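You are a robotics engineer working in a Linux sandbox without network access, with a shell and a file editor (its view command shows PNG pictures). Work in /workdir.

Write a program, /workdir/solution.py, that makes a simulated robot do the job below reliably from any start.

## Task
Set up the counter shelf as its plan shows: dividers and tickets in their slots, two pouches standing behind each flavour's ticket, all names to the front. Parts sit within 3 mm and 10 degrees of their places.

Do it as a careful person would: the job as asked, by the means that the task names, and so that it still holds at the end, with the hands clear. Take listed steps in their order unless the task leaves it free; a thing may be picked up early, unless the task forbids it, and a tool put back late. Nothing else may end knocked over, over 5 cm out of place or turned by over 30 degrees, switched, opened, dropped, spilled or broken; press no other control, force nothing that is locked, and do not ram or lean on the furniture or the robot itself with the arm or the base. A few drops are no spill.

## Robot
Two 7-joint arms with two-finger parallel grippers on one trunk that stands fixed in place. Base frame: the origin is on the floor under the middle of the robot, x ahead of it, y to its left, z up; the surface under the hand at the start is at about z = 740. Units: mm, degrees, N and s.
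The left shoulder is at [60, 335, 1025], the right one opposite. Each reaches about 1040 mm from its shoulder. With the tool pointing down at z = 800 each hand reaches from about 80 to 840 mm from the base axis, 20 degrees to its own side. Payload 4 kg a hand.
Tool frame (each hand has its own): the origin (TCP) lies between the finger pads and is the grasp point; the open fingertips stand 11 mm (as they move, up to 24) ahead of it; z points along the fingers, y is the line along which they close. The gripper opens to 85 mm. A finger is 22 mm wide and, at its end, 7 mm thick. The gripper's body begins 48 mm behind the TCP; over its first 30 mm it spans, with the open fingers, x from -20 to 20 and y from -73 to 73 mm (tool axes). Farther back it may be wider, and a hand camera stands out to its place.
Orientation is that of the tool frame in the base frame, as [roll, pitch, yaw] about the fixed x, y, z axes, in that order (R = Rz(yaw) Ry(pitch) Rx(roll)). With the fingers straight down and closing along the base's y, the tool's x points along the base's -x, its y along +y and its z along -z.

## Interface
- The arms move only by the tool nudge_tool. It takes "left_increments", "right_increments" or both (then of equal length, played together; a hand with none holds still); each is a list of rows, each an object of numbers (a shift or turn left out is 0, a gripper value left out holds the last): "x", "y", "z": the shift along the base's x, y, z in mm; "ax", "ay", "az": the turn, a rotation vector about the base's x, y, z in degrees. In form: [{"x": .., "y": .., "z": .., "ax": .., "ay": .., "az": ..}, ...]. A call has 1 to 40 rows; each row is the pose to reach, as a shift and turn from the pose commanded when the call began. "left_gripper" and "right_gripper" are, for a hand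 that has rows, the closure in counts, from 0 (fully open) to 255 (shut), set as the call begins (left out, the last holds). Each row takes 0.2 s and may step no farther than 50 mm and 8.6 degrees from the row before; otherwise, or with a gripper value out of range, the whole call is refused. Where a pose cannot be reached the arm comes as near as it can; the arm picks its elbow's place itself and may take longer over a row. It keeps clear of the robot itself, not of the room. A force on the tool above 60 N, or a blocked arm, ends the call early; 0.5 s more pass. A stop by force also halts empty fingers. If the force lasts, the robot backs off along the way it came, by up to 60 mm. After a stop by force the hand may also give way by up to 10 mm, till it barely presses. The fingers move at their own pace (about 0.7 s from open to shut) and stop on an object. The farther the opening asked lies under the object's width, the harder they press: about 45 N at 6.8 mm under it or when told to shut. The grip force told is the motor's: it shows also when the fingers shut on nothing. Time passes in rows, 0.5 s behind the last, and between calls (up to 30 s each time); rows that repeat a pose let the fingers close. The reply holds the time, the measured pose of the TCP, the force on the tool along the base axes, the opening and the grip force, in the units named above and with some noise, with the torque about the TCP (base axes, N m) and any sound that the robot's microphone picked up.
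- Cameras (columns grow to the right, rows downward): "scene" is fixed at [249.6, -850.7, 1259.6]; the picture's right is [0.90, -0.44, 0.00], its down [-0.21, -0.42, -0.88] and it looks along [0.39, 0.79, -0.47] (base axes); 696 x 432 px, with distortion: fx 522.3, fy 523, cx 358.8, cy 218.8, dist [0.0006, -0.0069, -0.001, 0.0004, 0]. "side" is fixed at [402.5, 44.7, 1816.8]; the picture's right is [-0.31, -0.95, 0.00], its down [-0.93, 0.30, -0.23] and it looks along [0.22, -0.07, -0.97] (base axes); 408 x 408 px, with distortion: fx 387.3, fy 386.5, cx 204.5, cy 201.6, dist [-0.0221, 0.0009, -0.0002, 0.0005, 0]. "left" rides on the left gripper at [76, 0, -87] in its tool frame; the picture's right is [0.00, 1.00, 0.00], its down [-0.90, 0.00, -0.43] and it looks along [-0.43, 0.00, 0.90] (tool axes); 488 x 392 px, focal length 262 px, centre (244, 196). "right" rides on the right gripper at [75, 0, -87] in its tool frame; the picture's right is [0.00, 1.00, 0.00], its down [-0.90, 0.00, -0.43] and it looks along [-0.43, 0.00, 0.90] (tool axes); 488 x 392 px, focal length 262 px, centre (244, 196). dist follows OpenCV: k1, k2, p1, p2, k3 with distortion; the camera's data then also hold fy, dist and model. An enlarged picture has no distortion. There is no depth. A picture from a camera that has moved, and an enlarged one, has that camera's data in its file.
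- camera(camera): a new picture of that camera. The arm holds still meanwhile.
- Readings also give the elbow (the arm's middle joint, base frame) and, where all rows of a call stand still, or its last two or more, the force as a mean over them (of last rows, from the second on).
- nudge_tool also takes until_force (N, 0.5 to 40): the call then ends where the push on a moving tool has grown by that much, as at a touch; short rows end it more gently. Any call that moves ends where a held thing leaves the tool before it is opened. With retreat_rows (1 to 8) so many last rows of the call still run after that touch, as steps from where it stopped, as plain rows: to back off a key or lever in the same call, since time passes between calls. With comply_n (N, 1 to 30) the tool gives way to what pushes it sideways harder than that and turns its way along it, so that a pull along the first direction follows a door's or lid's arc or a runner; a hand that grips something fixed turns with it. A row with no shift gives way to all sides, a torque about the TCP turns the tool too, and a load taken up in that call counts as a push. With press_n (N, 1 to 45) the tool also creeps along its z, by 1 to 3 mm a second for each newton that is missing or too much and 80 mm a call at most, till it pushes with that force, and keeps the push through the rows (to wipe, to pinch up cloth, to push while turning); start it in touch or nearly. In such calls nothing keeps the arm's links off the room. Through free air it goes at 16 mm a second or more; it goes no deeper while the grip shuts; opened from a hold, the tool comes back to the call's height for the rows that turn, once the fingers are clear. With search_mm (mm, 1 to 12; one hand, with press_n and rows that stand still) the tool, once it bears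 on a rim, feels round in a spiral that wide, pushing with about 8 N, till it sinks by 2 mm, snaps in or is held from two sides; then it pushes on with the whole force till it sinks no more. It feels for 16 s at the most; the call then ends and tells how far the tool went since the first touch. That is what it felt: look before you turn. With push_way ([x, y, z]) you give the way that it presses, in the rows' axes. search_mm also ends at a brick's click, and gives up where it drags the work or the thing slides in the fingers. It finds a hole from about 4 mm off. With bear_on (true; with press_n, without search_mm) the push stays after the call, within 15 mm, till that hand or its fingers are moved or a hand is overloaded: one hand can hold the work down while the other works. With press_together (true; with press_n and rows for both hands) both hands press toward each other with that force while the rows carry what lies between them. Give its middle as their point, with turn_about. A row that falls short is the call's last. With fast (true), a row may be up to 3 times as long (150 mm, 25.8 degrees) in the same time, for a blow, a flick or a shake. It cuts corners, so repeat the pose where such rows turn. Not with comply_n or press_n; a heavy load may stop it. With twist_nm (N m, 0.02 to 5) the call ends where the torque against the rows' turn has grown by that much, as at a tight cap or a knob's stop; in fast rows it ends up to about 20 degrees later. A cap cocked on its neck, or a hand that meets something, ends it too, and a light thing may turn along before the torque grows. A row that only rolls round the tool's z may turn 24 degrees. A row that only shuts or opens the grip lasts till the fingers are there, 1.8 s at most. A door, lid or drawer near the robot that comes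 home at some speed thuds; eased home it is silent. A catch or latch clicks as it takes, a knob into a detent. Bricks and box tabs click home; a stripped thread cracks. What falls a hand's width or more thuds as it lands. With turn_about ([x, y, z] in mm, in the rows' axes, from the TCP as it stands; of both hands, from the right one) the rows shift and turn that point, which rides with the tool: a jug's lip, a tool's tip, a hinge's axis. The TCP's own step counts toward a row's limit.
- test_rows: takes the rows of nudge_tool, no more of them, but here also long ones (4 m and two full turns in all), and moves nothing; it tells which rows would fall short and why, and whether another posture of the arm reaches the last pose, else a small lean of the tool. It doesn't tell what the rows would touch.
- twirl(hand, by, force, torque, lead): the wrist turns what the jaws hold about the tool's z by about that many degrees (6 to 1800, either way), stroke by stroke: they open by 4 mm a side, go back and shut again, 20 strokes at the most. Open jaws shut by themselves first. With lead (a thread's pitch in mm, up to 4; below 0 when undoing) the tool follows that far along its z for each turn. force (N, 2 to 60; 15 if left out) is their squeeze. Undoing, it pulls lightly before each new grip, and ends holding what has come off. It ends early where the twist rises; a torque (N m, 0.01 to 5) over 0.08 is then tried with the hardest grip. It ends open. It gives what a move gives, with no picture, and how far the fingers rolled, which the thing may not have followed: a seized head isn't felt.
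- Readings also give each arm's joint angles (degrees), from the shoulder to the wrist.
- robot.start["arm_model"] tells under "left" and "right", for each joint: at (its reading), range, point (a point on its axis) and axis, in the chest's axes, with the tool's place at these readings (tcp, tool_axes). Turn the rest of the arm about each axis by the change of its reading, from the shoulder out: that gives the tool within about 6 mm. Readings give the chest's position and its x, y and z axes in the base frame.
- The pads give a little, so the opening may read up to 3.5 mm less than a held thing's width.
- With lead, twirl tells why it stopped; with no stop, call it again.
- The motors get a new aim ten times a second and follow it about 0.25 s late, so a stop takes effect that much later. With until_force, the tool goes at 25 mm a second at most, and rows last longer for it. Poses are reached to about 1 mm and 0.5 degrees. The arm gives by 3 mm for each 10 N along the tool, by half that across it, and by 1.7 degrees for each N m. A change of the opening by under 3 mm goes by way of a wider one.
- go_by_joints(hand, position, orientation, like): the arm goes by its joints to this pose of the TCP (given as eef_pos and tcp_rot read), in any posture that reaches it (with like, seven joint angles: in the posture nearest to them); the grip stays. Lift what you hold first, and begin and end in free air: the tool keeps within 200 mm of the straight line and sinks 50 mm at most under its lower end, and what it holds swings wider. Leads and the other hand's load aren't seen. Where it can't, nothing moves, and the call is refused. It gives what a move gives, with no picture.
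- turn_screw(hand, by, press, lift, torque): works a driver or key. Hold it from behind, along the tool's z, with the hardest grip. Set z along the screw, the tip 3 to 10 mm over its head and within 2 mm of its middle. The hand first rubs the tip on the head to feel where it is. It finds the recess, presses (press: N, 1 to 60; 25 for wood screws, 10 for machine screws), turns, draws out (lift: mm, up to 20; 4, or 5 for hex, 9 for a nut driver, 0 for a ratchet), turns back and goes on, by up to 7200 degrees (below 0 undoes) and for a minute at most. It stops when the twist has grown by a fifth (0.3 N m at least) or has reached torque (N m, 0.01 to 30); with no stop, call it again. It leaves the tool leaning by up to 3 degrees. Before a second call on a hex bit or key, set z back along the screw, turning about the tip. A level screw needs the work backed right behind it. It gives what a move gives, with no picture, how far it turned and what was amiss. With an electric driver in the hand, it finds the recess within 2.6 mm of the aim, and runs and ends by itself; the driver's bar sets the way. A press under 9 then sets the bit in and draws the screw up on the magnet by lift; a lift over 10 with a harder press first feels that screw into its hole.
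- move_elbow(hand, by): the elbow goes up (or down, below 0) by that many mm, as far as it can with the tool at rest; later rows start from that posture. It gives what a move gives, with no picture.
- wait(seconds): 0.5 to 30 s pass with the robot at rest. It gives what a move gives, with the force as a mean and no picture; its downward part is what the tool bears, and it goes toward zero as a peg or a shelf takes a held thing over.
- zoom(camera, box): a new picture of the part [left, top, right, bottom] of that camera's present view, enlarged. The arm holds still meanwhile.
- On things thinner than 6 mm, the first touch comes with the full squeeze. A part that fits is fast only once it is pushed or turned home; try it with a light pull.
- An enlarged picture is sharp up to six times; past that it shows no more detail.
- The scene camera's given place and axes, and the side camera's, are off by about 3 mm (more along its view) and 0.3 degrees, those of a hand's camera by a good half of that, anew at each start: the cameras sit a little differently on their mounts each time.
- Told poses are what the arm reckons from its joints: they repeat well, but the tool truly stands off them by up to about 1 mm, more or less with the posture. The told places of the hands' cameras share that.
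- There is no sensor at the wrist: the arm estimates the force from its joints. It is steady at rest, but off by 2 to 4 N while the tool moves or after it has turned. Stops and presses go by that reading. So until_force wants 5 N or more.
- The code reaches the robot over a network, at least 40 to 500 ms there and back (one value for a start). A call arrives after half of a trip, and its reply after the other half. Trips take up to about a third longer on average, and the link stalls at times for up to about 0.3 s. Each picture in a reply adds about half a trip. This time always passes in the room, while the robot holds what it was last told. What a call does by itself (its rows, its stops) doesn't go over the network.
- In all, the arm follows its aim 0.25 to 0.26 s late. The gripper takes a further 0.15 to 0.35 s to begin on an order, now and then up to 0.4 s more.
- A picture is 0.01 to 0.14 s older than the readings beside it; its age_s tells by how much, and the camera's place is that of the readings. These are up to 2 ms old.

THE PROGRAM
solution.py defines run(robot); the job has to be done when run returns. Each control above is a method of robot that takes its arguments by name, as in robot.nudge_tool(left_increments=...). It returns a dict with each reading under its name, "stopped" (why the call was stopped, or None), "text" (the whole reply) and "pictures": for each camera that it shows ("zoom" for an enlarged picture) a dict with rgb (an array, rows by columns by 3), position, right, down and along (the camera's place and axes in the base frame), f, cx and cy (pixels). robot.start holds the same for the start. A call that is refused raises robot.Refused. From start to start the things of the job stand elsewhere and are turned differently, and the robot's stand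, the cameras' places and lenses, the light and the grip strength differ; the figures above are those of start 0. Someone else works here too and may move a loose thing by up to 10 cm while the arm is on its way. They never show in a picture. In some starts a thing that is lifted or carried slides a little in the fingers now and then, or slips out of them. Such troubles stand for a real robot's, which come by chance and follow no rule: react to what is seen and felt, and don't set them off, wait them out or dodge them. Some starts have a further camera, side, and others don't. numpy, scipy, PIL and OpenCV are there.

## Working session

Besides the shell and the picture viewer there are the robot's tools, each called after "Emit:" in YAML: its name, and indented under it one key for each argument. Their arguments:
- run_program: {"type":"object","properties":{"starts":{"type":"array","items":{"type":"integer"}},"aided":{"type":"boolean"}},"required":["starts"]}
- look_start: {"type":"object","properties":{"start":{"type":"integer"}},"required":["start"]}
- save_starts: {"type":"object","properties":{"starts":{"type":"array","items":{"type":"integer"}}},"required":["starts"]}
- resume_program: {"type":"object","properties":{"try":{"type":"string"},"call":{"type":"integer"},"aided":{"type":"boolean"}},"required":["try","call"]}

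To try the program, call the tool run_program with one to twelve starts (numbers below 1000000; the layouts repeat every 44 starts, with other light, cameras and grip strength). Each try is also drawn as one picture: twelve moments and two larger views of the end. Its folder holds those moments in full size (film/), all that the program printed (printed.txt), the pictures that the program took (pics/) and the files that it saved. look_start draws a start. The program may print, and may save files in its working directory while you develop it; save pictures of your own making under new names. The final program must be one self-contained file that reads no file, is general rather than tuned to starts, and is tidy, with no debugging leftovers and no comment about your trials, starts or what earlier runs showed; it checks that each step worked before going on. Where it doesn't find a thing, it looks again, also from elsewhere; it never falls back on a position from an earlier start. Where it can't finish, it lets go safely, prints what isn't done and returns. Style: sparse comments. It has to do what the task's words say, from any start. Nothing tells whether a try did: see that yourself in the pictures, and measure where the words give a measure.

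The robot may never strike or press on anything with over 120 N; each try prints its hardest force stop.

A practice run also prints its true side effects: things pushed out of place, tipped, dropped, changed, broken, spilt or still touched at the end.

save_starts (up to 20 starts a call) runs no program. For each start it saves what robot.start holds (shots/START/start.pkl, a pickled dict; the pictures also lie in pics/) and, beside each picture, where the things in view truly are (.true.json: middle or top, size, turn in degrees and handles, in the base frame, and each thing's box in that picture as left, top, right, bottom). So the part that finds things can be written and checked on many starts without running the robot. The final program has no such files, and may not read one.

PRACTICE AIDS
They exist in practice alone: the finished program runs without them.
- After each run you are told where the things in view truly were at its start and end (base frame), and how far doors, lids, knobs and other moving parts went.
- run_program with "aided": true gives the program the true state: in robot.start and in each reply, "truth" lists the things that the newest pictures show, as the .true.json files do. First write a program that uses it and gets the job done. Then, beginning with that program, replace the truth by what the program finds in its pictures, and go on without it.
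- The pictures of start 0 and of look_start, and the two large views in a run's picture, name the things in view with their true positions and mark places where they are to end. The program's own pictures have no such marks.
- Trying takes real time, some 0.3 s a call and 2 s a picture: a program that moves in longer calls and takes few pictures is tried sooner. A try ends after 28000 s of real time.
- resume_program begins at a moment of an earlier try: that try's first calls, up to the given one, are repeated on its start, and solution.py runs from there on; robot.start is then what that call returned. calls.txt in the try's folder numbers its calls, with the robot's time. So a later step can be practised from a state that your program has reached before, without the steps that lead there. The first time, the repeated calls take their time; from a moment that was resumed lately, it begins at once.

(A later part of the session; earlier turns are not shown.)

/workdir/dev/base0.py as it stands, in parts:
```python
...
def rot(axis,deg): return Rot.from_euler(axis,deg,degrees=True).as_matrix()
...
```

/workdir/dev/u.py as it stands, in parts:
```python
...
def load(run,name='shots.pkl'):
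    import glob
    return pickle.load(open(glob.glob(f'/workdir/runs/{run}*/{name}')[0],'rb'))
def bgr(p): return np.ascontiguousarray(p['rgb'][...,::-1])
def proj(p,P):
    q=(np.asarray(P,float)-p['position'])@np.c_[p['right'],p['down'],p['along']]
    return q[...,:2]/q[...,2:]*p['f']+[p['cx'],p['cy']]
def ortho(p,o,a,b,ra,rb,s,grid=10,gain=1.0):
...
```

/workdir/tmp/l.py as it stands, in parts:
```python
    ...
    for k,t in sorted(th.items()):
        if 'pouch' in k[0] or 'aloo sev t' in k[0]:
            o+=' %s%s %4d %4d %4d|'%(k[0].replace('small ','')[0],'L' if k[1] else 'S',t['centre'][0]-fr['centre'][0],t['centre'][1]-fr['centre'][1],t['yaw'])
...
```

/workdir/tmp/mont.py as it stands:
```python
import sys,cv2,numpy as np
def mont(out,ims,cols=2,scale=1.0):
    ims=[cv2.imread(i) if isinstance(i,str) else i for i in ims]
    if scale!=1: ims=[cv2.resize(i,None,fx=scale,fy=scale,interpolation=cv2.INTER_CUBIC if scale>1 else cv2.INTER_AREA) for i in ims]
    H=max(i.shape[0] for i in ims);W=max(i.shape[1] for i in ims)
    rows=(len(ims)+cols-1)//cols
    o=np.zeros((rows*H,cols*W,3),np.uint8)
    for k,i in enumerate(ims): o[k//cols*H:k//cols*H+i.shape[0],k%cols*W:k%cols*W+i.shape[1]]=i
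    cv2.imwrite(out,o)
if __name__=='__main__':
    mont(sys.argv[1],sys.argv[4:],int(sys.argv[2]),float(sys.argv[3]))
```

View /workdir/tmp/a.png

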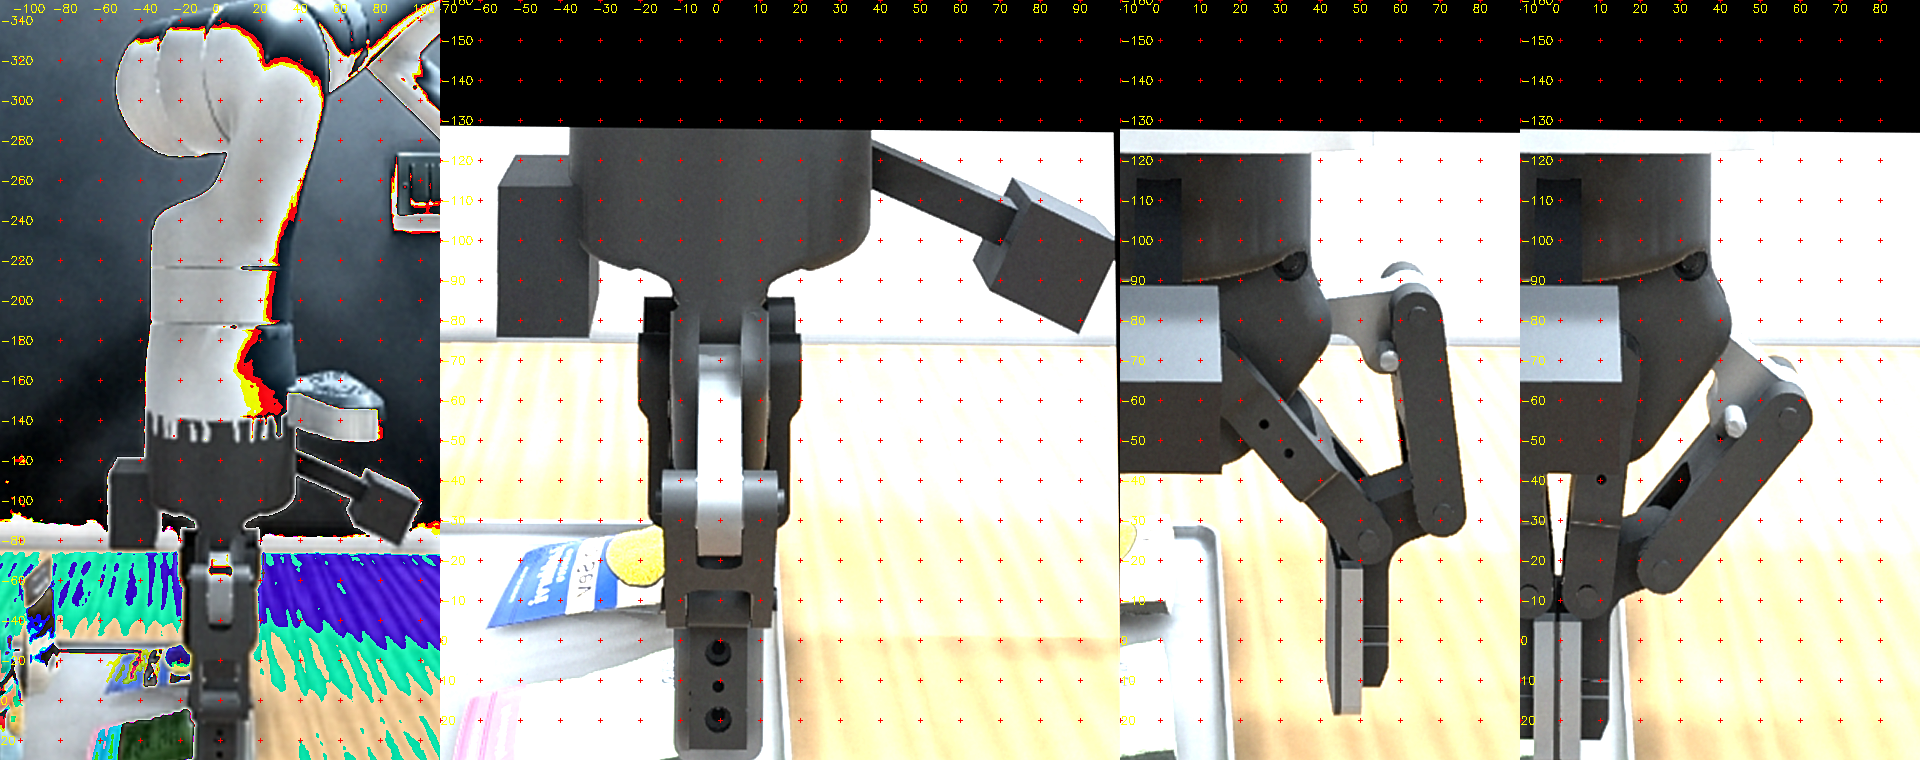

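```bash
cd /workdir/dev; python3 -c "
from u import *
ims=[]
for s in range(8,28):
    d=pickle.load(open(f'../shots/{s}/start.pkl','rb'))
    ims.append(bgr(d['pictures']['left' if s%2 else 'right']))
mont('../tmp/a.png',ims,5,.8)
"
```

```text
(no output)
```

View /workdir/tmp/a.png

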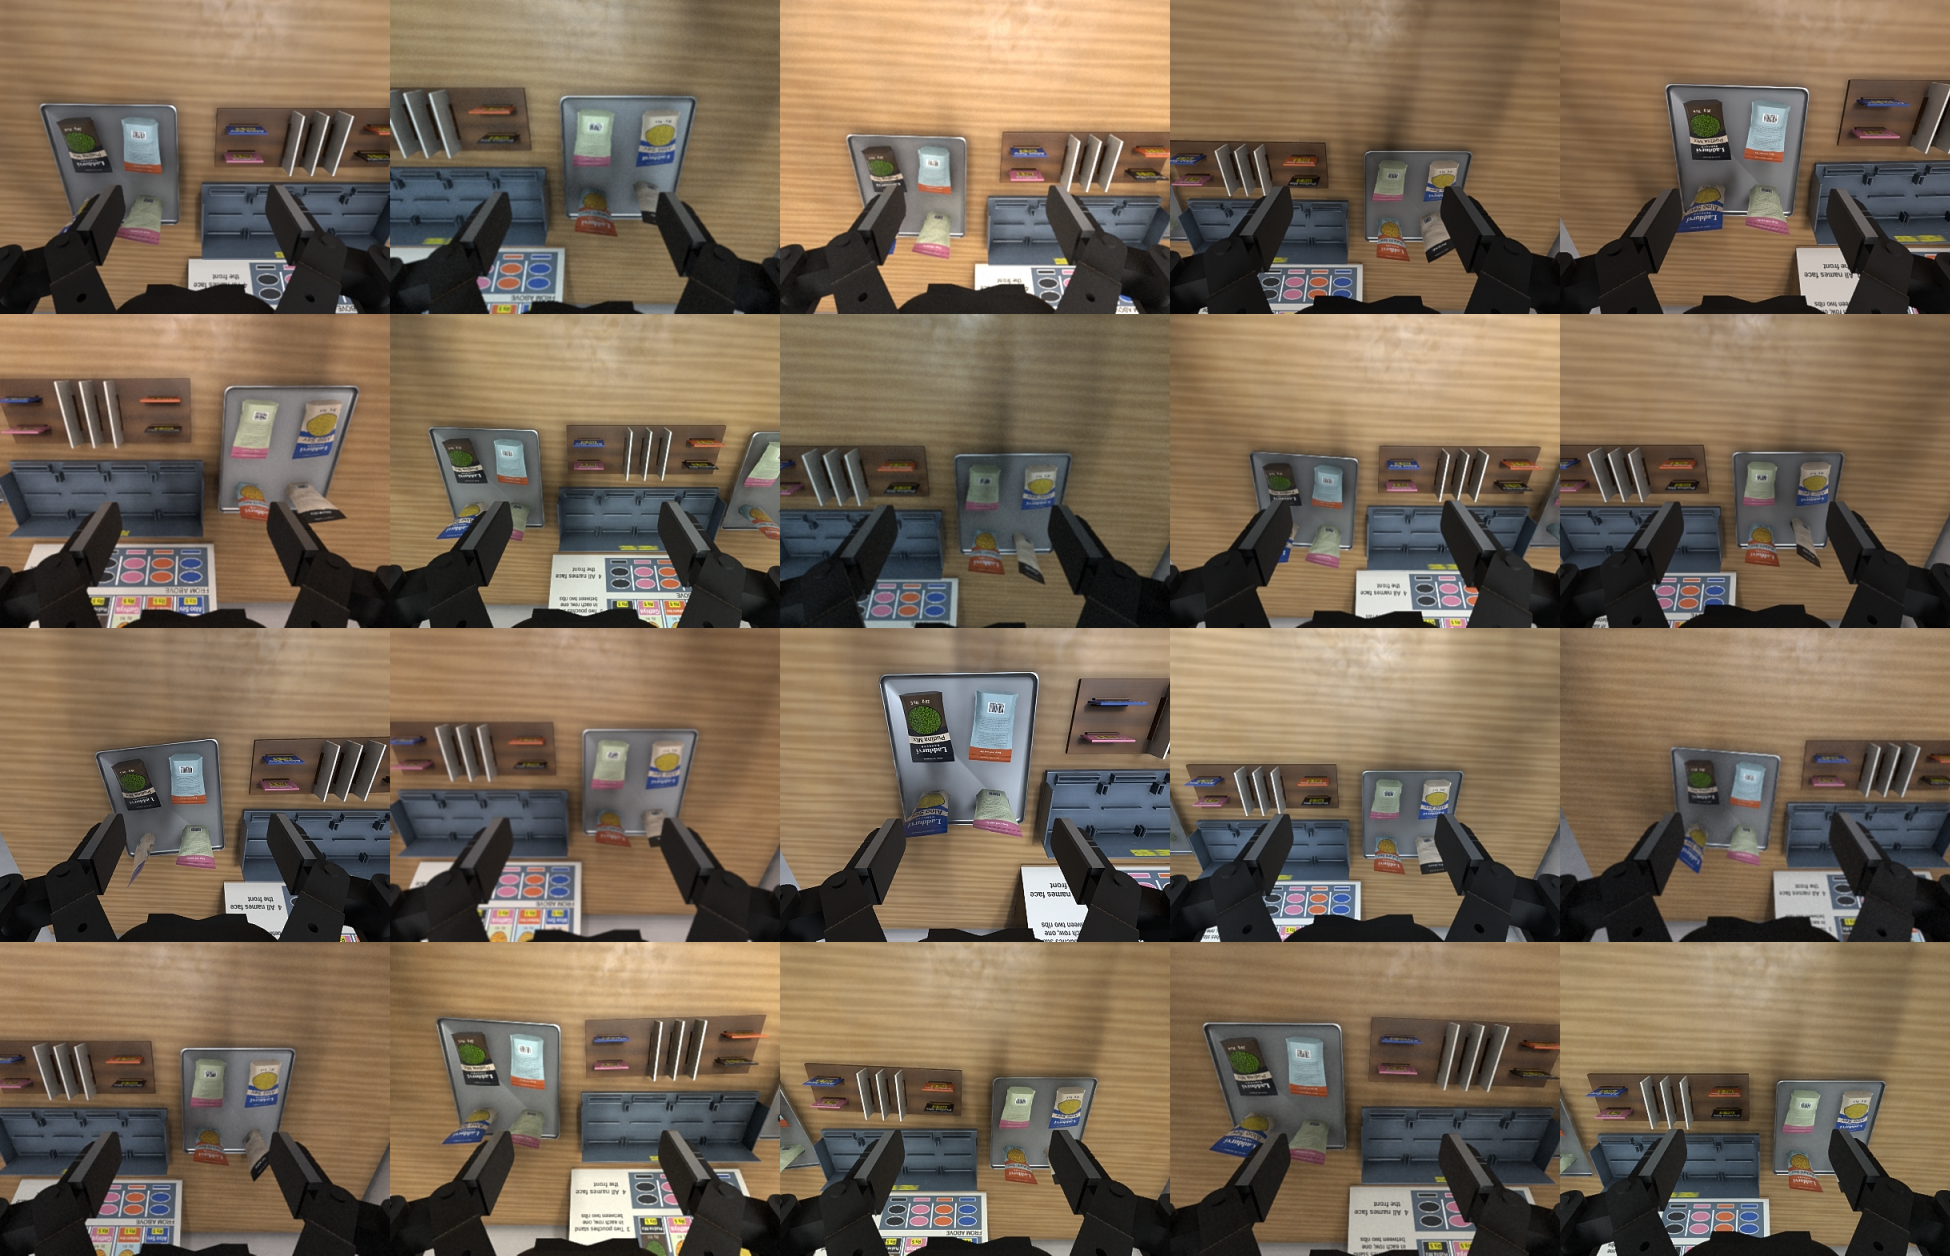

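```bash
cd /workdir/dev; python3 -c "
from u import *
from base0 import *
st,S=pickle.load(open('../tmp/cal004.pkl','rb'))
a=ortho(S[8],[648,30,748],[0,-1,0],[-1,0,0],(-60,480),(-140,260),2,20,1.2)
ims=[]
for i,c,yaw,t in((45,[534,-247,755],86,98),(52,[534,-344,755],-86,-97),(47,[651,-245,796],83,0)):
    R=rot('z',yaw)@rot('x',t); o=np.array(c)-R[:,2]*52.2
    ims.append(ortho(S[i],o,R[:,0],-R[:,2],(-42,42),(-112,8),3.33,10,1.2))
for i,c,yaw,t in((48,[651,-245,796],83,0),):
    R=rot('z',yaw)@rot('x',t); o=np.array(c)-R[:,2]*52.2
    ims.append(ortho(S[i],o,R[:,1],-R[:,2],(-42,42),(-112,8),3.33,10,1.2))
for i,c,yaw,t in((44,[534,-247,755],86,98),(51,[534,-344,755],-86,-97)):
    R=rot('z',yaw)@rot('x',t); o=np.array(c)-R[:,2]*52.2
    ims.append(ortho(S[i],o,R[:,1],R[:,0],(-28,28),(-40,40),5,10,1.5))
mont('../tmp/b.png',ims,3); b=cv2.imread('../tmp/b.png'); cv2.imwrite('../tmp/a.png',np.hstack([a,b[:800]]))
def hit(p,u,v,z):
    d=p['right']*(u-p['cx'])/p['f']+p['down']*(v-p['cy'])/p['f']+p['along']; return (p['position']+d*(z-p['position'][2])/d[2]).round()
for s,uvs in((0,[(108,153),(160,430),(380,115),(695,250),(521,262),(400,190),(82,183)]),(4,[(75,194),(152,430),(400,150),(695,240)]),(8,[(121,205),(335,430),(385,192),(695,280)]),(6,[(175,164),(5,430),(490,153)])):
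    p=pickle.load(open(f'../shots/{s}/start.pkl','rb'))['pictures']['scene']; print(s,[hit(p,*q,740)[:2] for q in uvs])
d=pickle.load(open(f'../shots/0/start.pkl','rb'))['pictures']
from scipy.optimize import least_squares as L
for a,b in(((459,61),(88,58)),((615,108),(256,14)),((521,262),(271,121))):
    print(L(lambda X:np.r_[proj(d['scene'],X)-a,proj(d['side'],X)-b],[800,0,900.]).x.round()-[698,-70,740])
"
```

```text
0 [array([225., 665.]), array([ 226., -358.]), array([1061.,  645.]), array([1192., -374.]), array([ 868., -261.]), array([825., 104.]), array([156., 476.])]
4 [array([181., 629.]), array([ 215., -259.]), array([1049.,  668.]), array([1166., -177.])]
8 [array([286., 637.]), array([ 373., -635.]), array([1063.,  399.]), array([1244., -544.])]
6 [array([190., 730.]), array([ 134., -276.]), array([1013.,  697.])]
[295. 211. 275.]
[ 298. -209.  273.]
[ 126. -227.   31.]
```

View /workdir/tmp/a.png

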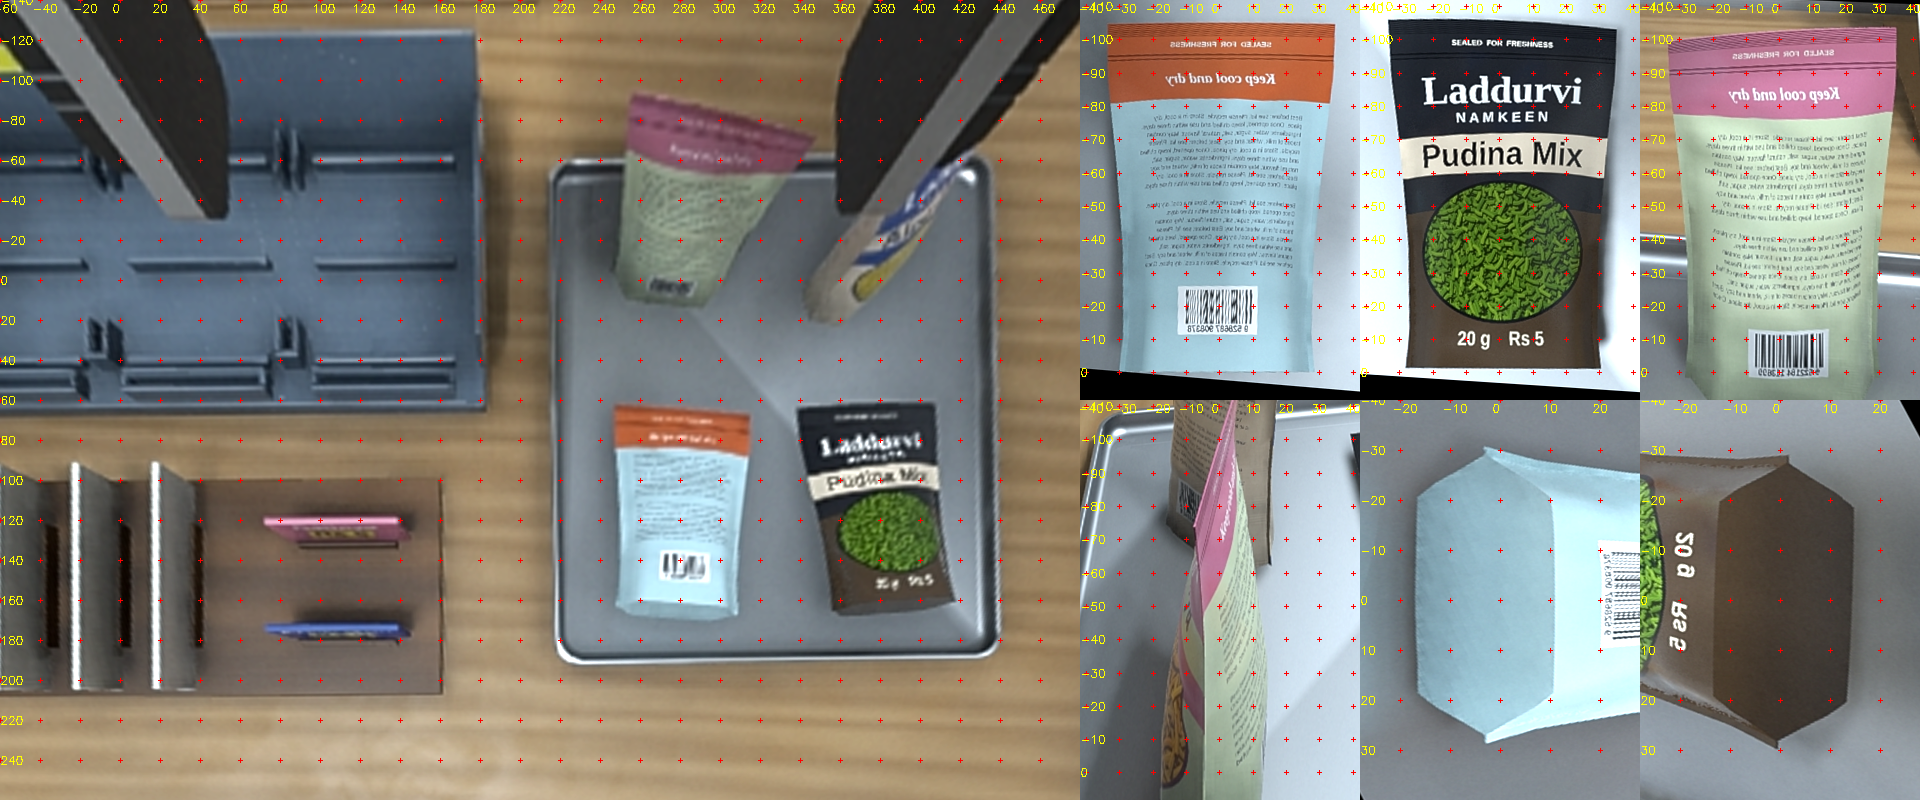

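```bash
cd /workdir/dev; cat > p1_geom.py <<'E'
"""Sets up the counter shelf as its plan shows: dividers, then tickets, then pouches.

Poses are 4x4 matrices, in mm. A thing's own axes are x to the right as seen from its front,
y to its back and z up, from the middle of its foot.
"""
import itertools
from collections import namedtuple

import cv2
import numpy as np
from numpy.linalg import inv, norm
from scipy.spatial.transform import Rotation


# ---------------------------------------------------------------- geometry

def shift(x=0.0, y=0.0, z=0.0):
    pose = np.eye(4)
    pose[:3, 3] = x, y, z
    return pose


def turn(axes, degrees):
    pose = np.eye(4)
    pose[:3, :3] = Rotation.from_euler(axes, degrees, degrees=True).as_matrix()
    return pose


def motion(steps):
    """Poses from shifts and rotation vectors (..., 6)."""
    steps = np.asarray(steps, float)
    poses = np.tile(np.eye(4), steps.shape[:-1] + (1, 1))
    poses[..., :3, :3] = Rotation.from_rotvec(steps[..., 3:], degrees=True).as_matrix()
    poses[..., :3, 3] = steps[..., :3]
    return poses


def placed(pose, point):
    pose = pose.copy()
    pose[..., :3, 3] = point
    return pose


def apply(pose, points):
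    return np.asarray(points, float) @ pose[:3, :3].T + pose[:3, 3]


def unit(vectors):
    return vectors / np.maximum(norm(vectors, axis=-1, keepdims=True), 1e-9)


def dot(a, b):
    return (a * b).sum(-1)


def angle(a, b):
    return np.degrees(np.arccos(np.clip(dot(unit(a), unit(b)), -1, 1)))


def step_between(a, b):
    """Shift and rotation vector that take pose a to pose b."""
    spin = Rotation.from_matrix(b[:3, :3] @ a[:3, :3].T).as_rotvec(degrees=True)
    return np.r_[b[:3, 3] - a[:3, 3], spin]


def near(a, b, mm, degrees):
    step = step_between(a, b)
    return norm(step[:3]) <= mm and norm(step[3:]) <= degrees


UP = np.array([0.0, 0.0, 1.0])
CUBE = np.array(list(itertools.product((-1.0, 1.0), repeat=3)))


class Boxes:
    """Oriented boxes, for clearances and lines of sight."""

    def __init__(self, poses=(), halves=()):
        self.poses = np.reshape(poses, (-1, 4, 4))
        self.halves = np.reshape(halves, (-1, 3))

    @classmethod
    def spanning(cls, *spans):
        """From rows x0, x1, y0, y1, z0, z1."""
        spans = np.reshape(spans, (-1, 3, 2))
        return cls([shift(*span.mean(1)) for span in spans], np.ptp(spans, axis=2) / 2)

    def __add__(self, other):
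        return Boxes(np.r_[self.poses, other.poses], np.r_[self.halves, other.halves])

    def at(self, pose):
        return Boxes(pose @ self.poses, self.halves)

    def grown(self, mm):
        return Boxes(self.poses, self.halves + mm)

    def corners(self):
        local = CUBE * self.halves[:, None]
        return local @ self.poses[:, :3, :3].transpose(0, 2, 1) + self.poses[:, None, :3, 3]

    def extents(self):
        return dot(np.abs(self.poses[:, :3, :3]), self.halves[:, None])

    def gap(self, other, most=30.0):
        """Least clearance to the other boxes, by separating axes; below 0 they overlap."""
        offsets = other.poses[None, :, :3, 3] - self.poses[:, None, :3, 3]
        apart = (np.abs(offsets) - self.extents()[:, None] - other.extents()).max(2)
        i, j = np.nonzero(apart < most)
        if not len(i):
            return most
        a = self.poses[i, :3, :3].transpose(0, 2, 1)
        b = other.poses[j, :3, :3].transpose(0, 2, 1)
        crossed = np.cross(a[:, :, None], b[:, None]).reshape(-1, 9, 3) + 1e-6
        axes = np.concatenate([a, b, unit(crossed)], 1)
        gaps = np.abs(dot(axes, offsets[i, j][:, None]))
        for sides, halves in ((a, self.halves[i]), (b, other.halves[j])):
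            gaps -= dot(np.abs(axes @ sides.transpose(0, 2, 1)), halves[:, None])
        return min(most, gaps.max(1).min())

    def hit(self, origin, rays):
        """The multiple of each ray at which it first enters a box."""
        first = np.full(len(rays), np.inf)
        ways = unit(rays)
        for pose, half in zip(self.poses, self.halves):
            offset = pose[:3, 3] - origin
            beside = offset @ offset - half @ half
            close = np.nonzero(ways @ offset > (np.sqrt(beside) if beside > 0 else -np.inf))[0]
            if len(close):
                scale = 1 / (rays[close] @ pose[:3, :3] + 1e-12)
                middle, spread = offset @ pose[:3, :3] * scale, half * np.abs(scale)
                enter, leave = (middle - spread).max(1), (middle + spread).min(1)
                met = (enter < leave) & (enter > 0)
                first[close[met]] = np.minimum(first[close[met]], enter[met])
        return first


def bar(start, end, half_x, half_y):
    """A box round the line between two points."""
    start, end = np.asarray(start, float), np.asarray(end, float)
    z = unit(end - start)
    y = unit(np.cross(z, [1, 0, 0]))
    pose = shift(*(start + end) / 2)
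    pose[:3, :3] = np.c_[np.cross(y, z), y, z]
    return Boxes([pose], [half_x, half_y, norm(end - start) / 2 + half_y])
E
cat > p2_shapes.py <<'E'


# ---------------------------------------------------------------- models of the things

Design = namedtuple('Design', 'band front back disc')
FLAVOURS = {
    'aloo sev': Design('blue', 'beige', 'beige', 'yellow'),
    'ratlami sev': Design('orange', 'sky', 'sky', 'gold'),
    'gathiya': Design('pink', 'sage', 'sage', 'gold'),
    'pudina mix': Design('black', 'brown', 'beige', 'green'),
}

# Mean and spread of log brightness, redness and yellowness, in pictures balanced on the table.
COLOURS = {
#COLOURS
}
INK = {name: index for index, name in enumerate(COLOURS)}

ROW_X = (-135, -45, 45, 135)
DIVIDER_X = (-90, 0, 90)
DIVIDER_Y, TICKET_Y = 9.0, -56.0
BACK_CELL_Y, FRONT_CELL_Y = 28.7, -19.8
SHELF_Z = 14.0
POUCH_HEIGHT = 104.5

Grasp = namedtuple('Grasp', 'tool width opening cost')
Outline = namedtuple('Outline', 'points tangents normals beyond inks')
Skin = namedtuple('Skin', 'points normals areas inks')


def fingertip(width):
    """How far the fingertips stand ahead of the TCP at an opening."""
    return np.sqrt(57 ** 2 - (width / 2 - 6) ** 2) - 32.7


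def hand_boxes(width):
    half, tip = width / 2, fingertip(width)
    crank = (0, 56 + 0.3 * half - 0.0037 * half ** 2, -62 - 0.6 * half)
    finger = Boxes.spanning((-11, 11, 0, 7, -38, 0), (-8, 8, 7, 13.5, -38, -6),
                            (-15, 15, 0, 13, -47, -34), (-13, 13, 13, 31, -52, -39))
    finger = (finger.at(shift(0, half, tip)) + bar((0, half + 7, tip - 46), (0, 13, -73), 19, 6)
              + bar((0, half + 25, tip - 46), crank, 14, 6) + bar(crank, (0, 31, -80), 6, 6))
    body = Boxes.spanning((-38, 38, -17, 17, -90, -52), (-20, 20, -42, 42, -95, -62),
                          (-39, 39, -39, 39, -250, -90), (-57, -32, -22, 22, -122, -74),
                          (60, 100, -17, 17, -117, -74), (35, 80, -48, 48, -170, -130),
                          (-48, 48, -48, 48, -355, -250))
    return finger + finger.at(turn('z', 180)) + body


def grasps_at(point, closing, approach, depth, width, opening, cost):
    """Both grasps whose fingertips reach by depth past the point."""
    found = []
    for y in (np.array(closing, float), -np.array(closing, float)):
        tool = shift(*(point + (depth - fingertip(width)) * approach))
        tool[:3, :3] = np.c_[np.cross(y, approach), y, approach]
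        found.append(Grasp(tool, width, opening, cost))
    return found


def slanted(axis, degrees):
    return -turn(axis, degrees)[:3, 2]


def loft(rings):
    """The faces of a solid, from its counter-clockwise sections, lowest first."""
    rings = np.asarray(rings, float)
    faces = [rings[0][::-1], rings[-1]]
    for low, high in zip(rings, rings[1:]):
        faces += [np.array([low[k - 1], low[k], high[k], high[k - 1]]) for k in range(len(low))]
    return faces


def block(x0, x1, y0, y1, z0, z1):
    return loft([[(x0, y0, z), (x1, y0, z), (x1, y1, z), (x0, y1, z)] for z in (z0, z1)])


def area_vector(face):
    return np.cross(face, np.roll(face, -1, 0)).sum(0) / 2


def spaced(length, spacing):
    count = max(1, round(length / spacing))
    return (np.arange(count) + 0.5) / count


class Shape:
    """What is known of a kind of thing: its boxes, outline, coloured skin and grasps."""
    spacing, hollow, grasps = 3.0, False, ()
    twins = (np.eye(4),)

    def __init__(self, spans, solids=None, prints=()):
        self.boxes = Boxes.spanning(*spans)
        corners = self.boxes.corners().reshape(-1, 3)
        self.middle = (corners.min(0) + corners.max(0)) / 2
        solids = solids or [block(*span) for span in spans]
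        self.vertices = np.unique(np.vstack([face for solid in solids for face in solid]), axis=0)
        self.outline = self.sample_edges(solids, prints)
        self.skin = self.sample_faces([face for solid in solids for face in solid])

    def ink(self, point, normal):
        raise NotImplementedError

    def sample_edges(self, solids, prints):
        edges = [(a, b, normal, -normal) for a, b, normal in prints]
        for solid in solids:
            sides = {(tuple(a), tuple(b)): unit(area_vector(face))
                     for face in solid for a, b in zip(np.roll(face, 1, 0), face)}
            edges += [(np.array(a), np.array(b), sides[a, b], sides[b, a]) for a, b in sides]
        rows = []
        for a, b, normal, beyond in edges:
            tangent = unit(b - a)
            inward = np.cross(normal, tangent)
            for point in a + np.outer(spaced(norm(b - a), self.spacing), b - a):
                rows.append((point, tangent, normal, beyond, INK[self.ink(point + inward, normal)]))
        return Outline(*map(np.array, zip(*rows)))

    def sample_faces(self, faces):
        rows = []
        for face in faces:
            for k in range(len(face) // 2 - 1):
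                a, b, c, d = quad = face[[k, k + 1, -k - 2, -k - 1]]
                area = area_vector(quad)
                cells = list(itertools.product(spaced(norm(b - a), 2 * self.spacing),
                                               spaced(norm(c - b), 2 * self.spacing)))
                for u, v in cells if norm(area) > len(cells) * self.spacing ** 2 / 2 else ():
                    point = (a + u * (b - a)) * (1 - v) + (d + u * (c - d)) * v
                    rows.append((point, unit(area), norm(area) / len(cells),
                                 INK[self.ink(point, unit(area))]))
        return Skin(*map(np.array, zip(*rows)))


class Fixture(Shape):
    spacing, hollow = 5.0, True

    def __init__(self, colour, spans):
        self.colour = colour
        super().__init__(spans)

    def ink(self, point, normal):
        return self.colour


def frame_shape():
    spans = [(-183, 183, -64, 64, 0, SHELF_Z), (-183, 183, 61, 64, SHELF_Z, 74.5),
             (-183, -180, -46, 61, SHELF_Z, 48), (180, 183, -46, 61, SHELF_Z, 48)]
    for x in ROW_X:
        spans.append((x - 34, x + 34, TICKET_Y - 5.3, TICKET_Y + 5.3, SHELF_Z, 25.5))
        spans += [(x - 34, x + 34, y - 2, y + 2, SHELF_Z, 21.5) for y in (-44, 4.4, 53)]
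    for x in DIVIDER_X:
        spans += [(x - 5.3, x + 5.3, *ends, SHELF_Z, 27.5) for ends in ((-46.5, -26.5), (42, 61))]
    return Fixture('slate', spans)


def tray_shape():
    return Fixture('steel', [(-110, 110, -125, 125, 2, 4), (-111, -105, -120, 120, 4, 11),
                             (105, 111, -120, 120, 4, 11), (-105, 105, -126, -120, 4, 11),
                             (-105, 105, 120, 126, 4, 11)])


def rack_shape():
    spans = [(-160, 160, -55, 55, 0, 8)]
    spans += [(x - 5, x + 5, -30, 30, 8, 18) for x in (-36, 0, 36)]
    spans += [(x - 24, x + 24, y - 5, y + 5, 8, 18) for x in (-115, 115) for y in (-24, 24)]
    return Fixture('walnut', spans)


class Plate(Shape):
    """A divider or, with a price label on its front, a ticket."""
    spacing, seating_force = 2.0, 10
    stances = (np.eye(4), turn('x', 90), turn('x', -90))

    def __init__(self, length, colour, labelled):
        self.colour, self.labelled = colour, labelled
        label = np.array([(-17, -1.5, 4), (17, -1.5, 4), (17, -1.5, 19), (-17, -1.5, 19)])
        prints = [(a, b, np.array([0, -1.0, 0])) for a, b in zip(np.roll(label, 1, 0), label)]
        super().__init__([(-length / 2, length / 2, -1.5, 1.5, 0, 36)],
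                         prints=prints if labelled else ())
        if not labelled:
            self.twins = [shift(z=18) @ turn('xz', flips) @ shift(z=-18)
                          for flips in itertools.product((0, 180), repeat=2)]
        self.grasps = []
        for lean in range(-40, 41, 5):
            self.grasps += grasps_at(np.array([0, 0, 28 + abs(lean) / 10]), (0, 1, 0),
                                     slanted('y', lean), 9, 3, 20, (lean / 25) ** 2)

    def ink(self, point, normal):
        on_label = self.labelled and normal[1] < -0.5 and abs(point[0]) < 17 and 4 < point[2] < 19
        return 'yellow' if on_label else self.colour


class Pouch(Shape):
    seating_force = 6
    stances = (np.eye(4), turn('x', 98), turn('x', -98))
    LEVELS = (0, 15, 32, 50, 66, 80, 92, POUCH_HEIGHT)
    HALF_WIDTHS = (29, 28.5, 29, 30, 31.5, 33, 34, 34)
    HALF_DEPTHS = (13.8, 14, 13.5, 11.5, 8.5, 4.5, 0.6, 0.3)

    def __init__(self, design):
        self.design = design
        rings = []
        for z, half in zip(self.LEVELS, self.HALF_WIDTHS):
            xs = np.array([-half, -19.5, 0, 19.5, half])
            rings.append([self.surface(x * -side, z, side) for side in (-1, 1) for x in xs])
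        across = np.array([-27, -19.5, 0, 19.5, 27])
        around = np.linspace(0, 2 * np.pi, 25)
        lines = [(1, [(-x, 81.5) for x in across]), (-1, [(x, 71.5) for x in across]),
                 (-1, [(x, 59.5) for x in across]),
                 (-1, np.c_[23 * np.cos(around), 36.5 + 20.5 * np.sin(around)])]
        prints = []
        for side, line in lines:
            points = [self.surface(x, z, side) for x, z in line]
            prints += [(a, b, unit(np.array([(a[0] + b[0]) / 100, side, 0.1])))
                       for a, b in zip(points, points[1:])]
        super().__init__([(-30, 30, -14, 14, 0, 45), (-31.5, 31.5, -11.5, 11.5, 45, 66),
                          (-33, 33, -7.5, 7.5, 66, 84), (-34, 34, -2.5, 2.5, 84, POUCH_HEIGHT)],
                         [loft(rings)], prints)
        self.grasps = []
        for lean in range(-50, 51, 10):
            self.grasps += grasps_at(np.array([0, 0, 96]), (0, 1, 0), slanted('y', lean),
                                     7, 3, 26, PINCH + (lean / 30) ** 2)
        for lean in range(-80, 81, 5):
            height = np.interp(abs(lean), (30, 70), (SPANZ, 60))
            width = 2 * np.interp(height + 8, self.LEVELS, self.HALF_WIDTHS)
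            self.grasps += grasps_at(np.array([0, 0, height]), (1, 0, 0), slanted('x', lean),
                                     np.interp(abs(lean), (30, 60), (9, 1)), width, width + 12,
                                     (lean / 60) ** 2)

    def surface(self, x, z, side):
        half = np.interp(z, self.LEVELS, self.HALF_WIDTHS)
        shoulder = np.interp(z, (0, 40), (0.93, 0.7))
        depth = np.interp(z, self.LEVELS, self.HALF_DEPTHS)
        bulge = max(0.3, depth * np.interp(abs(x), (0, 19.5, half), (1, shoulder, 0)))
        return np.array([x, side * bulge, z])

    def ink(self, point, normal):
        x, _, z = point
        if normal[1] > 0:
            return self.design.band if z > 81.5 else self.design.back
        if np.hypot(x / 23, (z - 36.5) / 20.5) < 1:
            return self.design.disc
        if 59.5 < z < 71.5:
            return self.design.back
        return self.design.band if z > 49 else self.design.front


class Thing:
    def __init__(self, name, shape, pose):
        self.name, self.shape, self.pose = name, shape, pose

    def boxes(self):
        return self.shape.boxes.at(self.pose)

    def middle(self):
        return apply(self.pose, self.shape.middle)
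E
cat > p4_arm.py <<'E'


# ---------------------------------------------------------------- arms

FORWARD = turn('x', 180)
UPPER_ARM, FOREARM, WRIST_TO_TCP = 421.0, 314.4, 309.5


class Setback(Exception):
    """A step didn't work as planned."""


def swing_and_twist(pose):
    """The tool's lean from straight down, and its turn from having the camera ahead."""
    z = pose[:3, 2]
    swing = unit(np.cross(-UP, z)) * angle(-UP, z)
    x = Rotation.from_rotvec(-swing, degrees=True).apply(pose[:3, 0])
    return swing, np.degrees(np.arctan2(x[1], x[0]))


class Arm:
    def __init__(self, rig, name):
        self.rig, self.name = rig, name
        self.side = 1 if name == 'left' else -1
        start = rig.reading
        shoulder = np.array(start['arm_model'][name]['point'][1])
        self.shoulder = start['chest position'] + shoulder @ np.array(start['chest axes'])
        self.load = self.hold = None

    def read(self, what):
        return np.array(self.rig.reading[f'{self.name}_{what}'])

    @property
    def pose(self):
        return shift(*self.read('eef_pos')) @ turn('xyz', self.read('tcp_rot'))

    @property
    def width(self):
        return float(self.read('gripper_width'))

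    def boxes(self):
        wrist, elbow = apply(self.pose, (0, 0, -WRIST_TO_TCP)), self.read('elbow')
        return (hand_boxes(self.width).at(self.pose) + bar(wrist, elbow, 48, 48)
                + bar(elbow, self.shoulder, 50, 50))

    def strain(self, poses):
        """How near poses take the arm to the ends of its joints; inf where beyond."""
        x, z = poses[..., :3, 0], poses[..., :3, 2]
        line = poses[..., :3, 3] - WRIST_TO_TCP * z - self.shoulder
        reach, way = norm(line, axis=-1, keepdims=True), unit(line)
        along = (UPPER_ARM ** 2 - FOREARM ** 2 + reach ** 2) / (2 * reach)
        rise = np.sqrt(np.maximum(UPPER_ARM ** 2 - along ** 2, 0))
        forearm = unit(line - along * way - rise * unit(UP - way * way[..., 2:]))
        bend = angle(forearm, z)
        roll = angle(forearm - z * dot(forearm, z)[..., None], x)
        level_x = x - (z - UP) * x[..., 2:] / np.minimum(z[..., 2:] - 1, -0.1)
        twist = np.abs(np.degrees(np.arctan2(level_x[..., 1], level_x[..., 0])))
        total = 0
        for value, easy, end in ((reach[..., 0], 670, 729), (reach[..., 0], 380, 280),
                                 (bend, 95, 113), (bend, 45, 16), (roll, 115, 160),
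                                 (twist, 130, 160)):
            used = np.maximum((value - easy) / (end - easy), 0)
            total = total + np.where(used > 1, np.inf, 2 * used ** 2)
        return total

    def glide(self, poses, mm=40.0, degrees=7.5):
        """Evenly spaced poses along the legs between poses, without the first."""
        marks = []
        for pose in poses:
            swing, twist = swing_and_twist(pose)
            cut = -180 - 12 * self.side
            marks.append(np.r_[pose[:3, 3], swing, (twist - cut) % 360 + cut])
        path = []
        for a, b in zip(marks, marks[1:]):
            leg = b - a
            count = int(max(norm(leg[:3]) / mm, (norm(leg[3:6]) + abs(leg[6])) / degrees)) + 1
            for mark in np.linspace(a, b, count + 1)[1:]:
                path.append(motion(mark[:6]) @ turn('z', mark[6]) @ FORWARD)
        return path

    def rows(self, path):
        keys, here = ('x', 'y', 'z', 'ax', 'ay', 'az'), self.pose
        rows = [dict(zip(keys, step_between(here, pose).round(3).tolist())) for pose in path]
        return {f'{self.name}_increments': rows}

    def can_follow(self, poses):
        path = self.glide([self.pose, *poses], 400, 30)
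        try:
            return 'every row is in reach' in self.rig.robot.test_rows(**self.rows(path))['text']
        except self.rig.robot.Refused:
            return False

    def follow(self, poses, mm=40.0, **options):
        """Moves through the poses; tells why it was stopped, if it was."""
        path = self.glide([self.pose, *poses], mm)
        while path:
            self.rig.call('nudge_tool', **self.rows(path[:40]), **options)
            if self.rig.reading['stopped']:
                return self.rig.reading['stopped']
            if not near(self.pose, path[:40][-1], 8, 4):
                return 'the arm fell short'
            path = self.glide([self.pose, path[40]], mm) + path[41:] if path[40:] else []
        return None

    def go(self, *poses, **options):
        stopped = self.follow(poses, **options)
        if stopped:
            raise Setback(f'{self.name} hand: {stopped}')

    def settle(self, pose):
        for _ in range(3):
            if not near(self.pose, pose, 0.4, 0.25):
                self.go(pose, mm=15)

    def set_opening(self, width):
        counts = int(np.clip(round((85.2 - width) / 0.336), 0, 255))
        self.rig.call('nudge_tool', **self.rows([self.pose] * 2), **{f'{self.name}_gripper': counts})
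E
cat > colours.txt <<'E'
    'wood': 0,'slate':0,'steel':0,'walnut':0,'white':0,'black':0,'blue':0,'orange':0,'pink':0,'beige':0,'sky':0,'sage':0,'brown':0,'yellow':0,'gold':0,'green':0,
E
cat > e2.py <<'E'
PINCH=0;SPANZ=85
class Rig:
    def __init__(s,robot):
        s.robot=robot;s.reading=robot.start;s.arms={h:Arm(s,h) for h in('left','right')}
    def call(s,name,**kw):
        s.reading=r=getattr(s.robot,name)(**kw)
        h='left' if 'left_increments' in kw else 'right'
        extra=[l for l in r['text'].split('\n') if not l.startswith(('left_','right_','chest','clock'))and 'joints allow' not in l]
        print('  ',r['clock'],h[0],r[h+'_eef_pos'],'q',np.round(r[h+'_joint angles']).astype(int),'F',r[h+'_force'],'w',r[h+'_gripper_width'],r[h+'_gripper_force'],r['stopped'],*extra)
def tpose(t):
    c=shift(*t['centre'])@turn('z',t['yaw']+(90 if 'divider' in t['name'] else 0))
    if t['tilt']>45: c=c@turn('x',t['tilt']*np.sign(t['yaw']))
    return c@shift(z=-t['size'][2]/2)
def run(robot):
    g=Rig(robot); L,R=g.arms['left'],g.arms['right']
    th=robot.start['truth']
    def get(n,f=lambda t:True): return tpose([t for t in th if n in t['name'] and f(t)][0])
    def tell(n,cam='scene'):
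        r=robot.camera(camera=cam); print('TRUTH',[(t['centre'],t['yaw'],t['tilt']) for t in r['truth'] if n in t['name']])
    F=get('frame'); F[2,3]=740
    for a in(L,R): a.go(shift(400,a.side*400,1100)@turn('y',-20)@FORWARD)
    def best(a,gr,S,G):
        c=[(x.cost+max(a.strain(np.array([S@x.tool,G@x.tool,shift(z=60)@G@x.tool,shift(z=60)@S@x.tool,S@x.tool@shift(z=-50)]))),i) for i,x in enumerate(gr)]
        return min(c)
    def move(a,gr,S,G,n,squeeze=0,up=60,force=8):
        c,i=best(a,gr,S,G); x=gr[i]; print('==',n,'cost',c,'width',x.width,'appr',x.tool[:3,2].round(2),'goal',G[:3,3])
        P,Q=S@x.tool,G@x.tool; A=P@shift(z=-50); B=Q@shift(z=-50)
        a.set_opening(x.opening); a.go(placed(A,[min(A[0,3],560),A[1,3],950]),A); a.settle(A); a.go(P,mm=10,until_force=10)
        a.set_opening(0 if x.width<10 else x.width-squeeze); tell(n,a.name)
        a.go(shift(z=up)@P,mm=15); tell(n,a.name)
        a.go(placed(P,[min(P[0,3],560),P[1,3],P[2,3]+up+20]),placed(Q,[min(Q[0,3],560),Q[1,3],Q[2,3]+up+20]),shift(z=up)@Q,shift(z=22)@Q,mm=30); a.settle(shift(z=22)@Q); tell(n,a.name)
        print(a.follow([shift(z=-1)@Q],mm=3,until_force=force)); tell(n,a.name)
        a.set_opening(x.opening); a.go(B,mm=15); tell(n,a.name); a.go(placed(B,[min(B[0,3],560),B[1,3],950]))
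    D=Plate(102,'white',False);K=Plate(60,'blue',True);PO=Pouch(FLAVOURS['aloo sev'])
    move(R,D.grasps,get('divider',lambda t:t['centre'][1]<F[1,3]-20),F@shift(90,8.5,14)@turn('z',90),'divider')
    move(R,K.grasps,get('gathiya ticket'),F@shift(45,TICKET_Y,14),'gathiya ticket')
    pinch=[x for x in PO.grasps if x.width<10]; span=[x for x in PO.grasps if x.width>10]
    move(L,span,get('ratlami sev pouch',lambda t:t['tilt']<45),F@shift(-45,BACK_CELL_Y,14),'ratlami sev pouch',4,80,6)
    S=get('aloo sev pouch',lambda t:t['tilt']<45)
    move(R,pinch,S,shift(380,-420,740)@turn('z',-90),'aloo sev pouch',4,60,6)
    S=get('ratlami sev pouch',lambda t:t['tilt']>45)
    sp=[x for x in span if (S@x.tool)[2,2]<-.75]
    c,G=min([(best(R,sp,S,G)[0],k) for k in range(0,360,15) for G in [shift(380,-100,740)@turn('z',k)]]); G=shift(380,-100,740)@turn('z',G)
    move(R,sp,S,G,'ratlami sev pouch',4,80,6)
E
cat > build.py <<'E'
import sys,os
os.chdir('/workdir/dev')
s=''.join(open(f).read() for f in sys.argv[2:]).replace('#COLOURS\n',open('colours.txt').read())
open(sys.argv[1],'w').write(s); compile(s,'x','exec')
E
python3 build.py ../solution.py p1_geom.py p2_shapes.py p4_arm.py e2.py; cd ..; python3 -c "
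import time;t=time.time()
from solution import *
for s in (Plate(102,'white',False),Pouch(FLAVOURS['aloo sev']),frame_shape(),tray_shape()): print(len(s.outline.points),len(s.skin.points),len(s.grasps),time.time()-t)"
```

```text
568 538 34 0.5532956123352051
1584 414 88 0.5533270835876465
4608 2320 0 0.5533325672149658
2264 1562 0 0.5533351898193359
```

Emit:
run_program:
  starts: [4]
  aided: true

```text
start 4: the program crashed; ended at 83 s after 51 calls; force stops 0; side effects: face ratlami2 is still touched; picture: runs/005_start4/film.png
truly, at the start (base frame, mm): counter shelf frame middle [648.0, 30.0, 777.0], turned -90.0 degrees; row divider middle [496.0, 66.0, 766.0], turned -90.0 degrees; row divider middle [496.0, 30.0, 766.0], turned -90.0 degrees; row divider middle [496.0, -6.0, 766.0], turned -90.0 degrees; aloo sev ticket middle [472.0, -85.0, 766.0], turned -90.0 degrees; small aloo sev pouch middle [529.0, 412.0, 755.0], turned -86.0 degrees; small aloo sev pouch middle [649.0, -336.0, 796.0], turned -45.0 degrees; ratlami sev ticket middle [472.0, 145.0, 766.0], turned -90.0 degrees; small ratlami sev pouch middle [534.0, -247.0, 755.0], turned 86.0 degrees; small ratlami sev pouch middle [648.0, 304.0, 797.0], turned -100.0 degrees; gathiya ticket middle [520.0, -85.0, 766.0], turned -90.0 degrees; small gathiya pouch middle [529.0, 301.0, 754.0], turned 87.0 degrees; small gathiya pouch middle [651.0, -245.0, 796.0], turned 83.0 degrees; pudina mix ticket middle [520.0, 145.0, 766.0], turned -90.0 degrees; small pudina mix pouch middle [534.0, -344.0, 755.0], turned -86.0 degrees; small pudina mix pouch middle [647.0, 407.0, 796.0], turned 96.0 degrees
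truly, at the end (base frame, mm): counter shelf frame middle [648.0, 30.0, 777.0], turned -90.0 degrees; row divider middle [496.0, 66.0, 766.0], turned -90.0 degrees; row divider middle [496.0, 30.0, 766.0], turned -90.0 degrees; row divider middle [657.0, -60.0, 772.0], turned -90.0 degrees; aloo sev ticket middle [472.0, -85.0, 766.0], turned -90.0 degrees; small aloo sev pouch middle [529.0, 412.0, 755.0], turned -86.0 degrees; small aloo sev pouch middle [649.0, -336.0, 796.0], turned -45.0 degrees; ratlami sev ticket middle [472.0, 145.0, 766.0], turned -90.0 degrees; small ratlami sev pouch middle [534.0, -247.0, 755.0], turned 86.0 degrees; small ratlami sev pouch middle [574.0, 83.0, 905.0], turned -90.0 degrees; gathiya ticket middle [592.0, -14.0, 772.0], turned -90.0 degrees; small gathiya pouch middle [529.0, 301.0, 754.0], turned 87.0 degrees; small gathiya pouch middle [651.0, -245.0, 796.0], turned 83.0 degrees; pudina mix ticket middle [520.0, 145.0, 766.0], turned -90.0 degrees; small pudina mix pouch middle [534.0, -344.0, 755.0], turned -86.0 degrees; small pudina mix pouch middle [647.0, 407.0, 796.0], turned 96.0 degrees
4, -0.3] w 20.1 0.1 None
TRUTH [([592.0, -14.0, 772.0], -90.0, 0)]
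   62.8 r [559.9, -15.9, 950.7] q [ 12  51 -50  60  37  83  36] F [0.8, -1.1, 0.3] w 20.1 0.0 None
== ratlami sev pouch cost 0.010418094224699493 width 68.0 appr [-0.    0.09 -1.  ] goal [676.7  75.  754. ]
   64.6 l [399.5, 399.5, 1100.1] q [-31  -9 -12 108  -9  62  22] F [-3.7, -5.8, 6.0] w 80.4 0.0 None
   67.2 l [643.0, 305.2, 886.7] q [ -8  43 -19  75  15  59  -2] F [-3.1, -5.1, 6.5] w 80.4 0.1 None
   68.1 l [643.1, 304.7, 887.8] q [ -8  43 -19  76  15  59  -2] F [-2.9, -5.1, 6.3] w 80.4 0.1 None
   69.0 l [643.5, 304.7, 886.4] q [ -8  43 -19  76  15  59  -3] F [-3.5, -4.7, 6.2] w 80.4 0.1 None
   69.9 l [643.2, 304.6, 888.0] q [ -8  43 -19  76  15  58  -3] F [-3.8, -6.2, 5.1] w 80.4 0.1 None
   72.6 l [647.2, 304.5, 836.8] q [ -8  47 -18  78  16  52  -3] F [-1.4, 1.6, 0.1] w 80.4 0.1 None
   74.6 l [646.9, 304.7, 837.0] q [ -8  47 -18  78  16  52  -3] F [-1.3, 1.9, 0.4] w 67.5 9.3 None
TRUTH [([534.0, -247.0, 755.0], 86.0, 98), ([648.0, 304.0, 797.0], -100.0, 0)]
   76.8 l [647.3, 303.8, 918.2] q [ -8  42 -19  72  14  64  -2] F [-0.3, 1.5, -0.9] w 67.5 8.8 None
TRUTH [([534.0, -247.0, 755.0], 86.0, 98), ([649.0, 304.0, 877.0], -100.0, 0)]
   82.6 l [572.0, 86.9, 946.2] q [ -9  62 -87  76  66  88 -68] F [-5.4, 29.3, 2.4] w 67.5 9.2 None left hand out of reach, approached as far as the arm can: row 12 (row 12: the arm would meet the other arm; short by 20.0 mm and 0.0 degrees)
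Traceback (most recent call last):
  File "solution.py", line 553, in run
    move(L,span,get('ratlami sev pouch',lambda t:t['tilt']<45),F@shift(-45,BACK_CELL_Y,14),'ratlami sev pouch',4,80,6)
    ~~~~^^^^^^^^^^^^^^^^^^^^^^^^^^^^^^^^^^^^^^^^^^^^^^^^^^^^^^^^^^^^^^^^^^^^^^^^^^^^^^^^^^^^^^^^^^^^^^^^^^^^^^^^^^^^^^
  File "solution.py", line 546, in move
    a.go(placed(P,[min(P[0,3],560),P[1,3],P[2,3]+up+20]),placed(Q,[min(Q[0,3],560),Q[1,3],Q[2,3]+up+20]),shift(z=up)@Q,shift(z=22)@Q,mm=30); a.settle(shift(z=22)@Q); tell(n,a.name)
    ~~~~^^^^^^^^^^^^^^^^^^^^^^^^^^^^^^^^^^^^^^^^^^^^^^^^^^^^^^^^^^^^^^^^^^^^^^^^^^^^^^^^^^^^^^^^^^^^^^^^^^^^^^^^^^^^^^^^^^^^^^^^^^^^^^^^^^^
  File "solution.py", line 506, in go
    raise Setback(f'{self.name} hand: {stopped}')
<run_path>.Setback: left hand: the arm fell short
```

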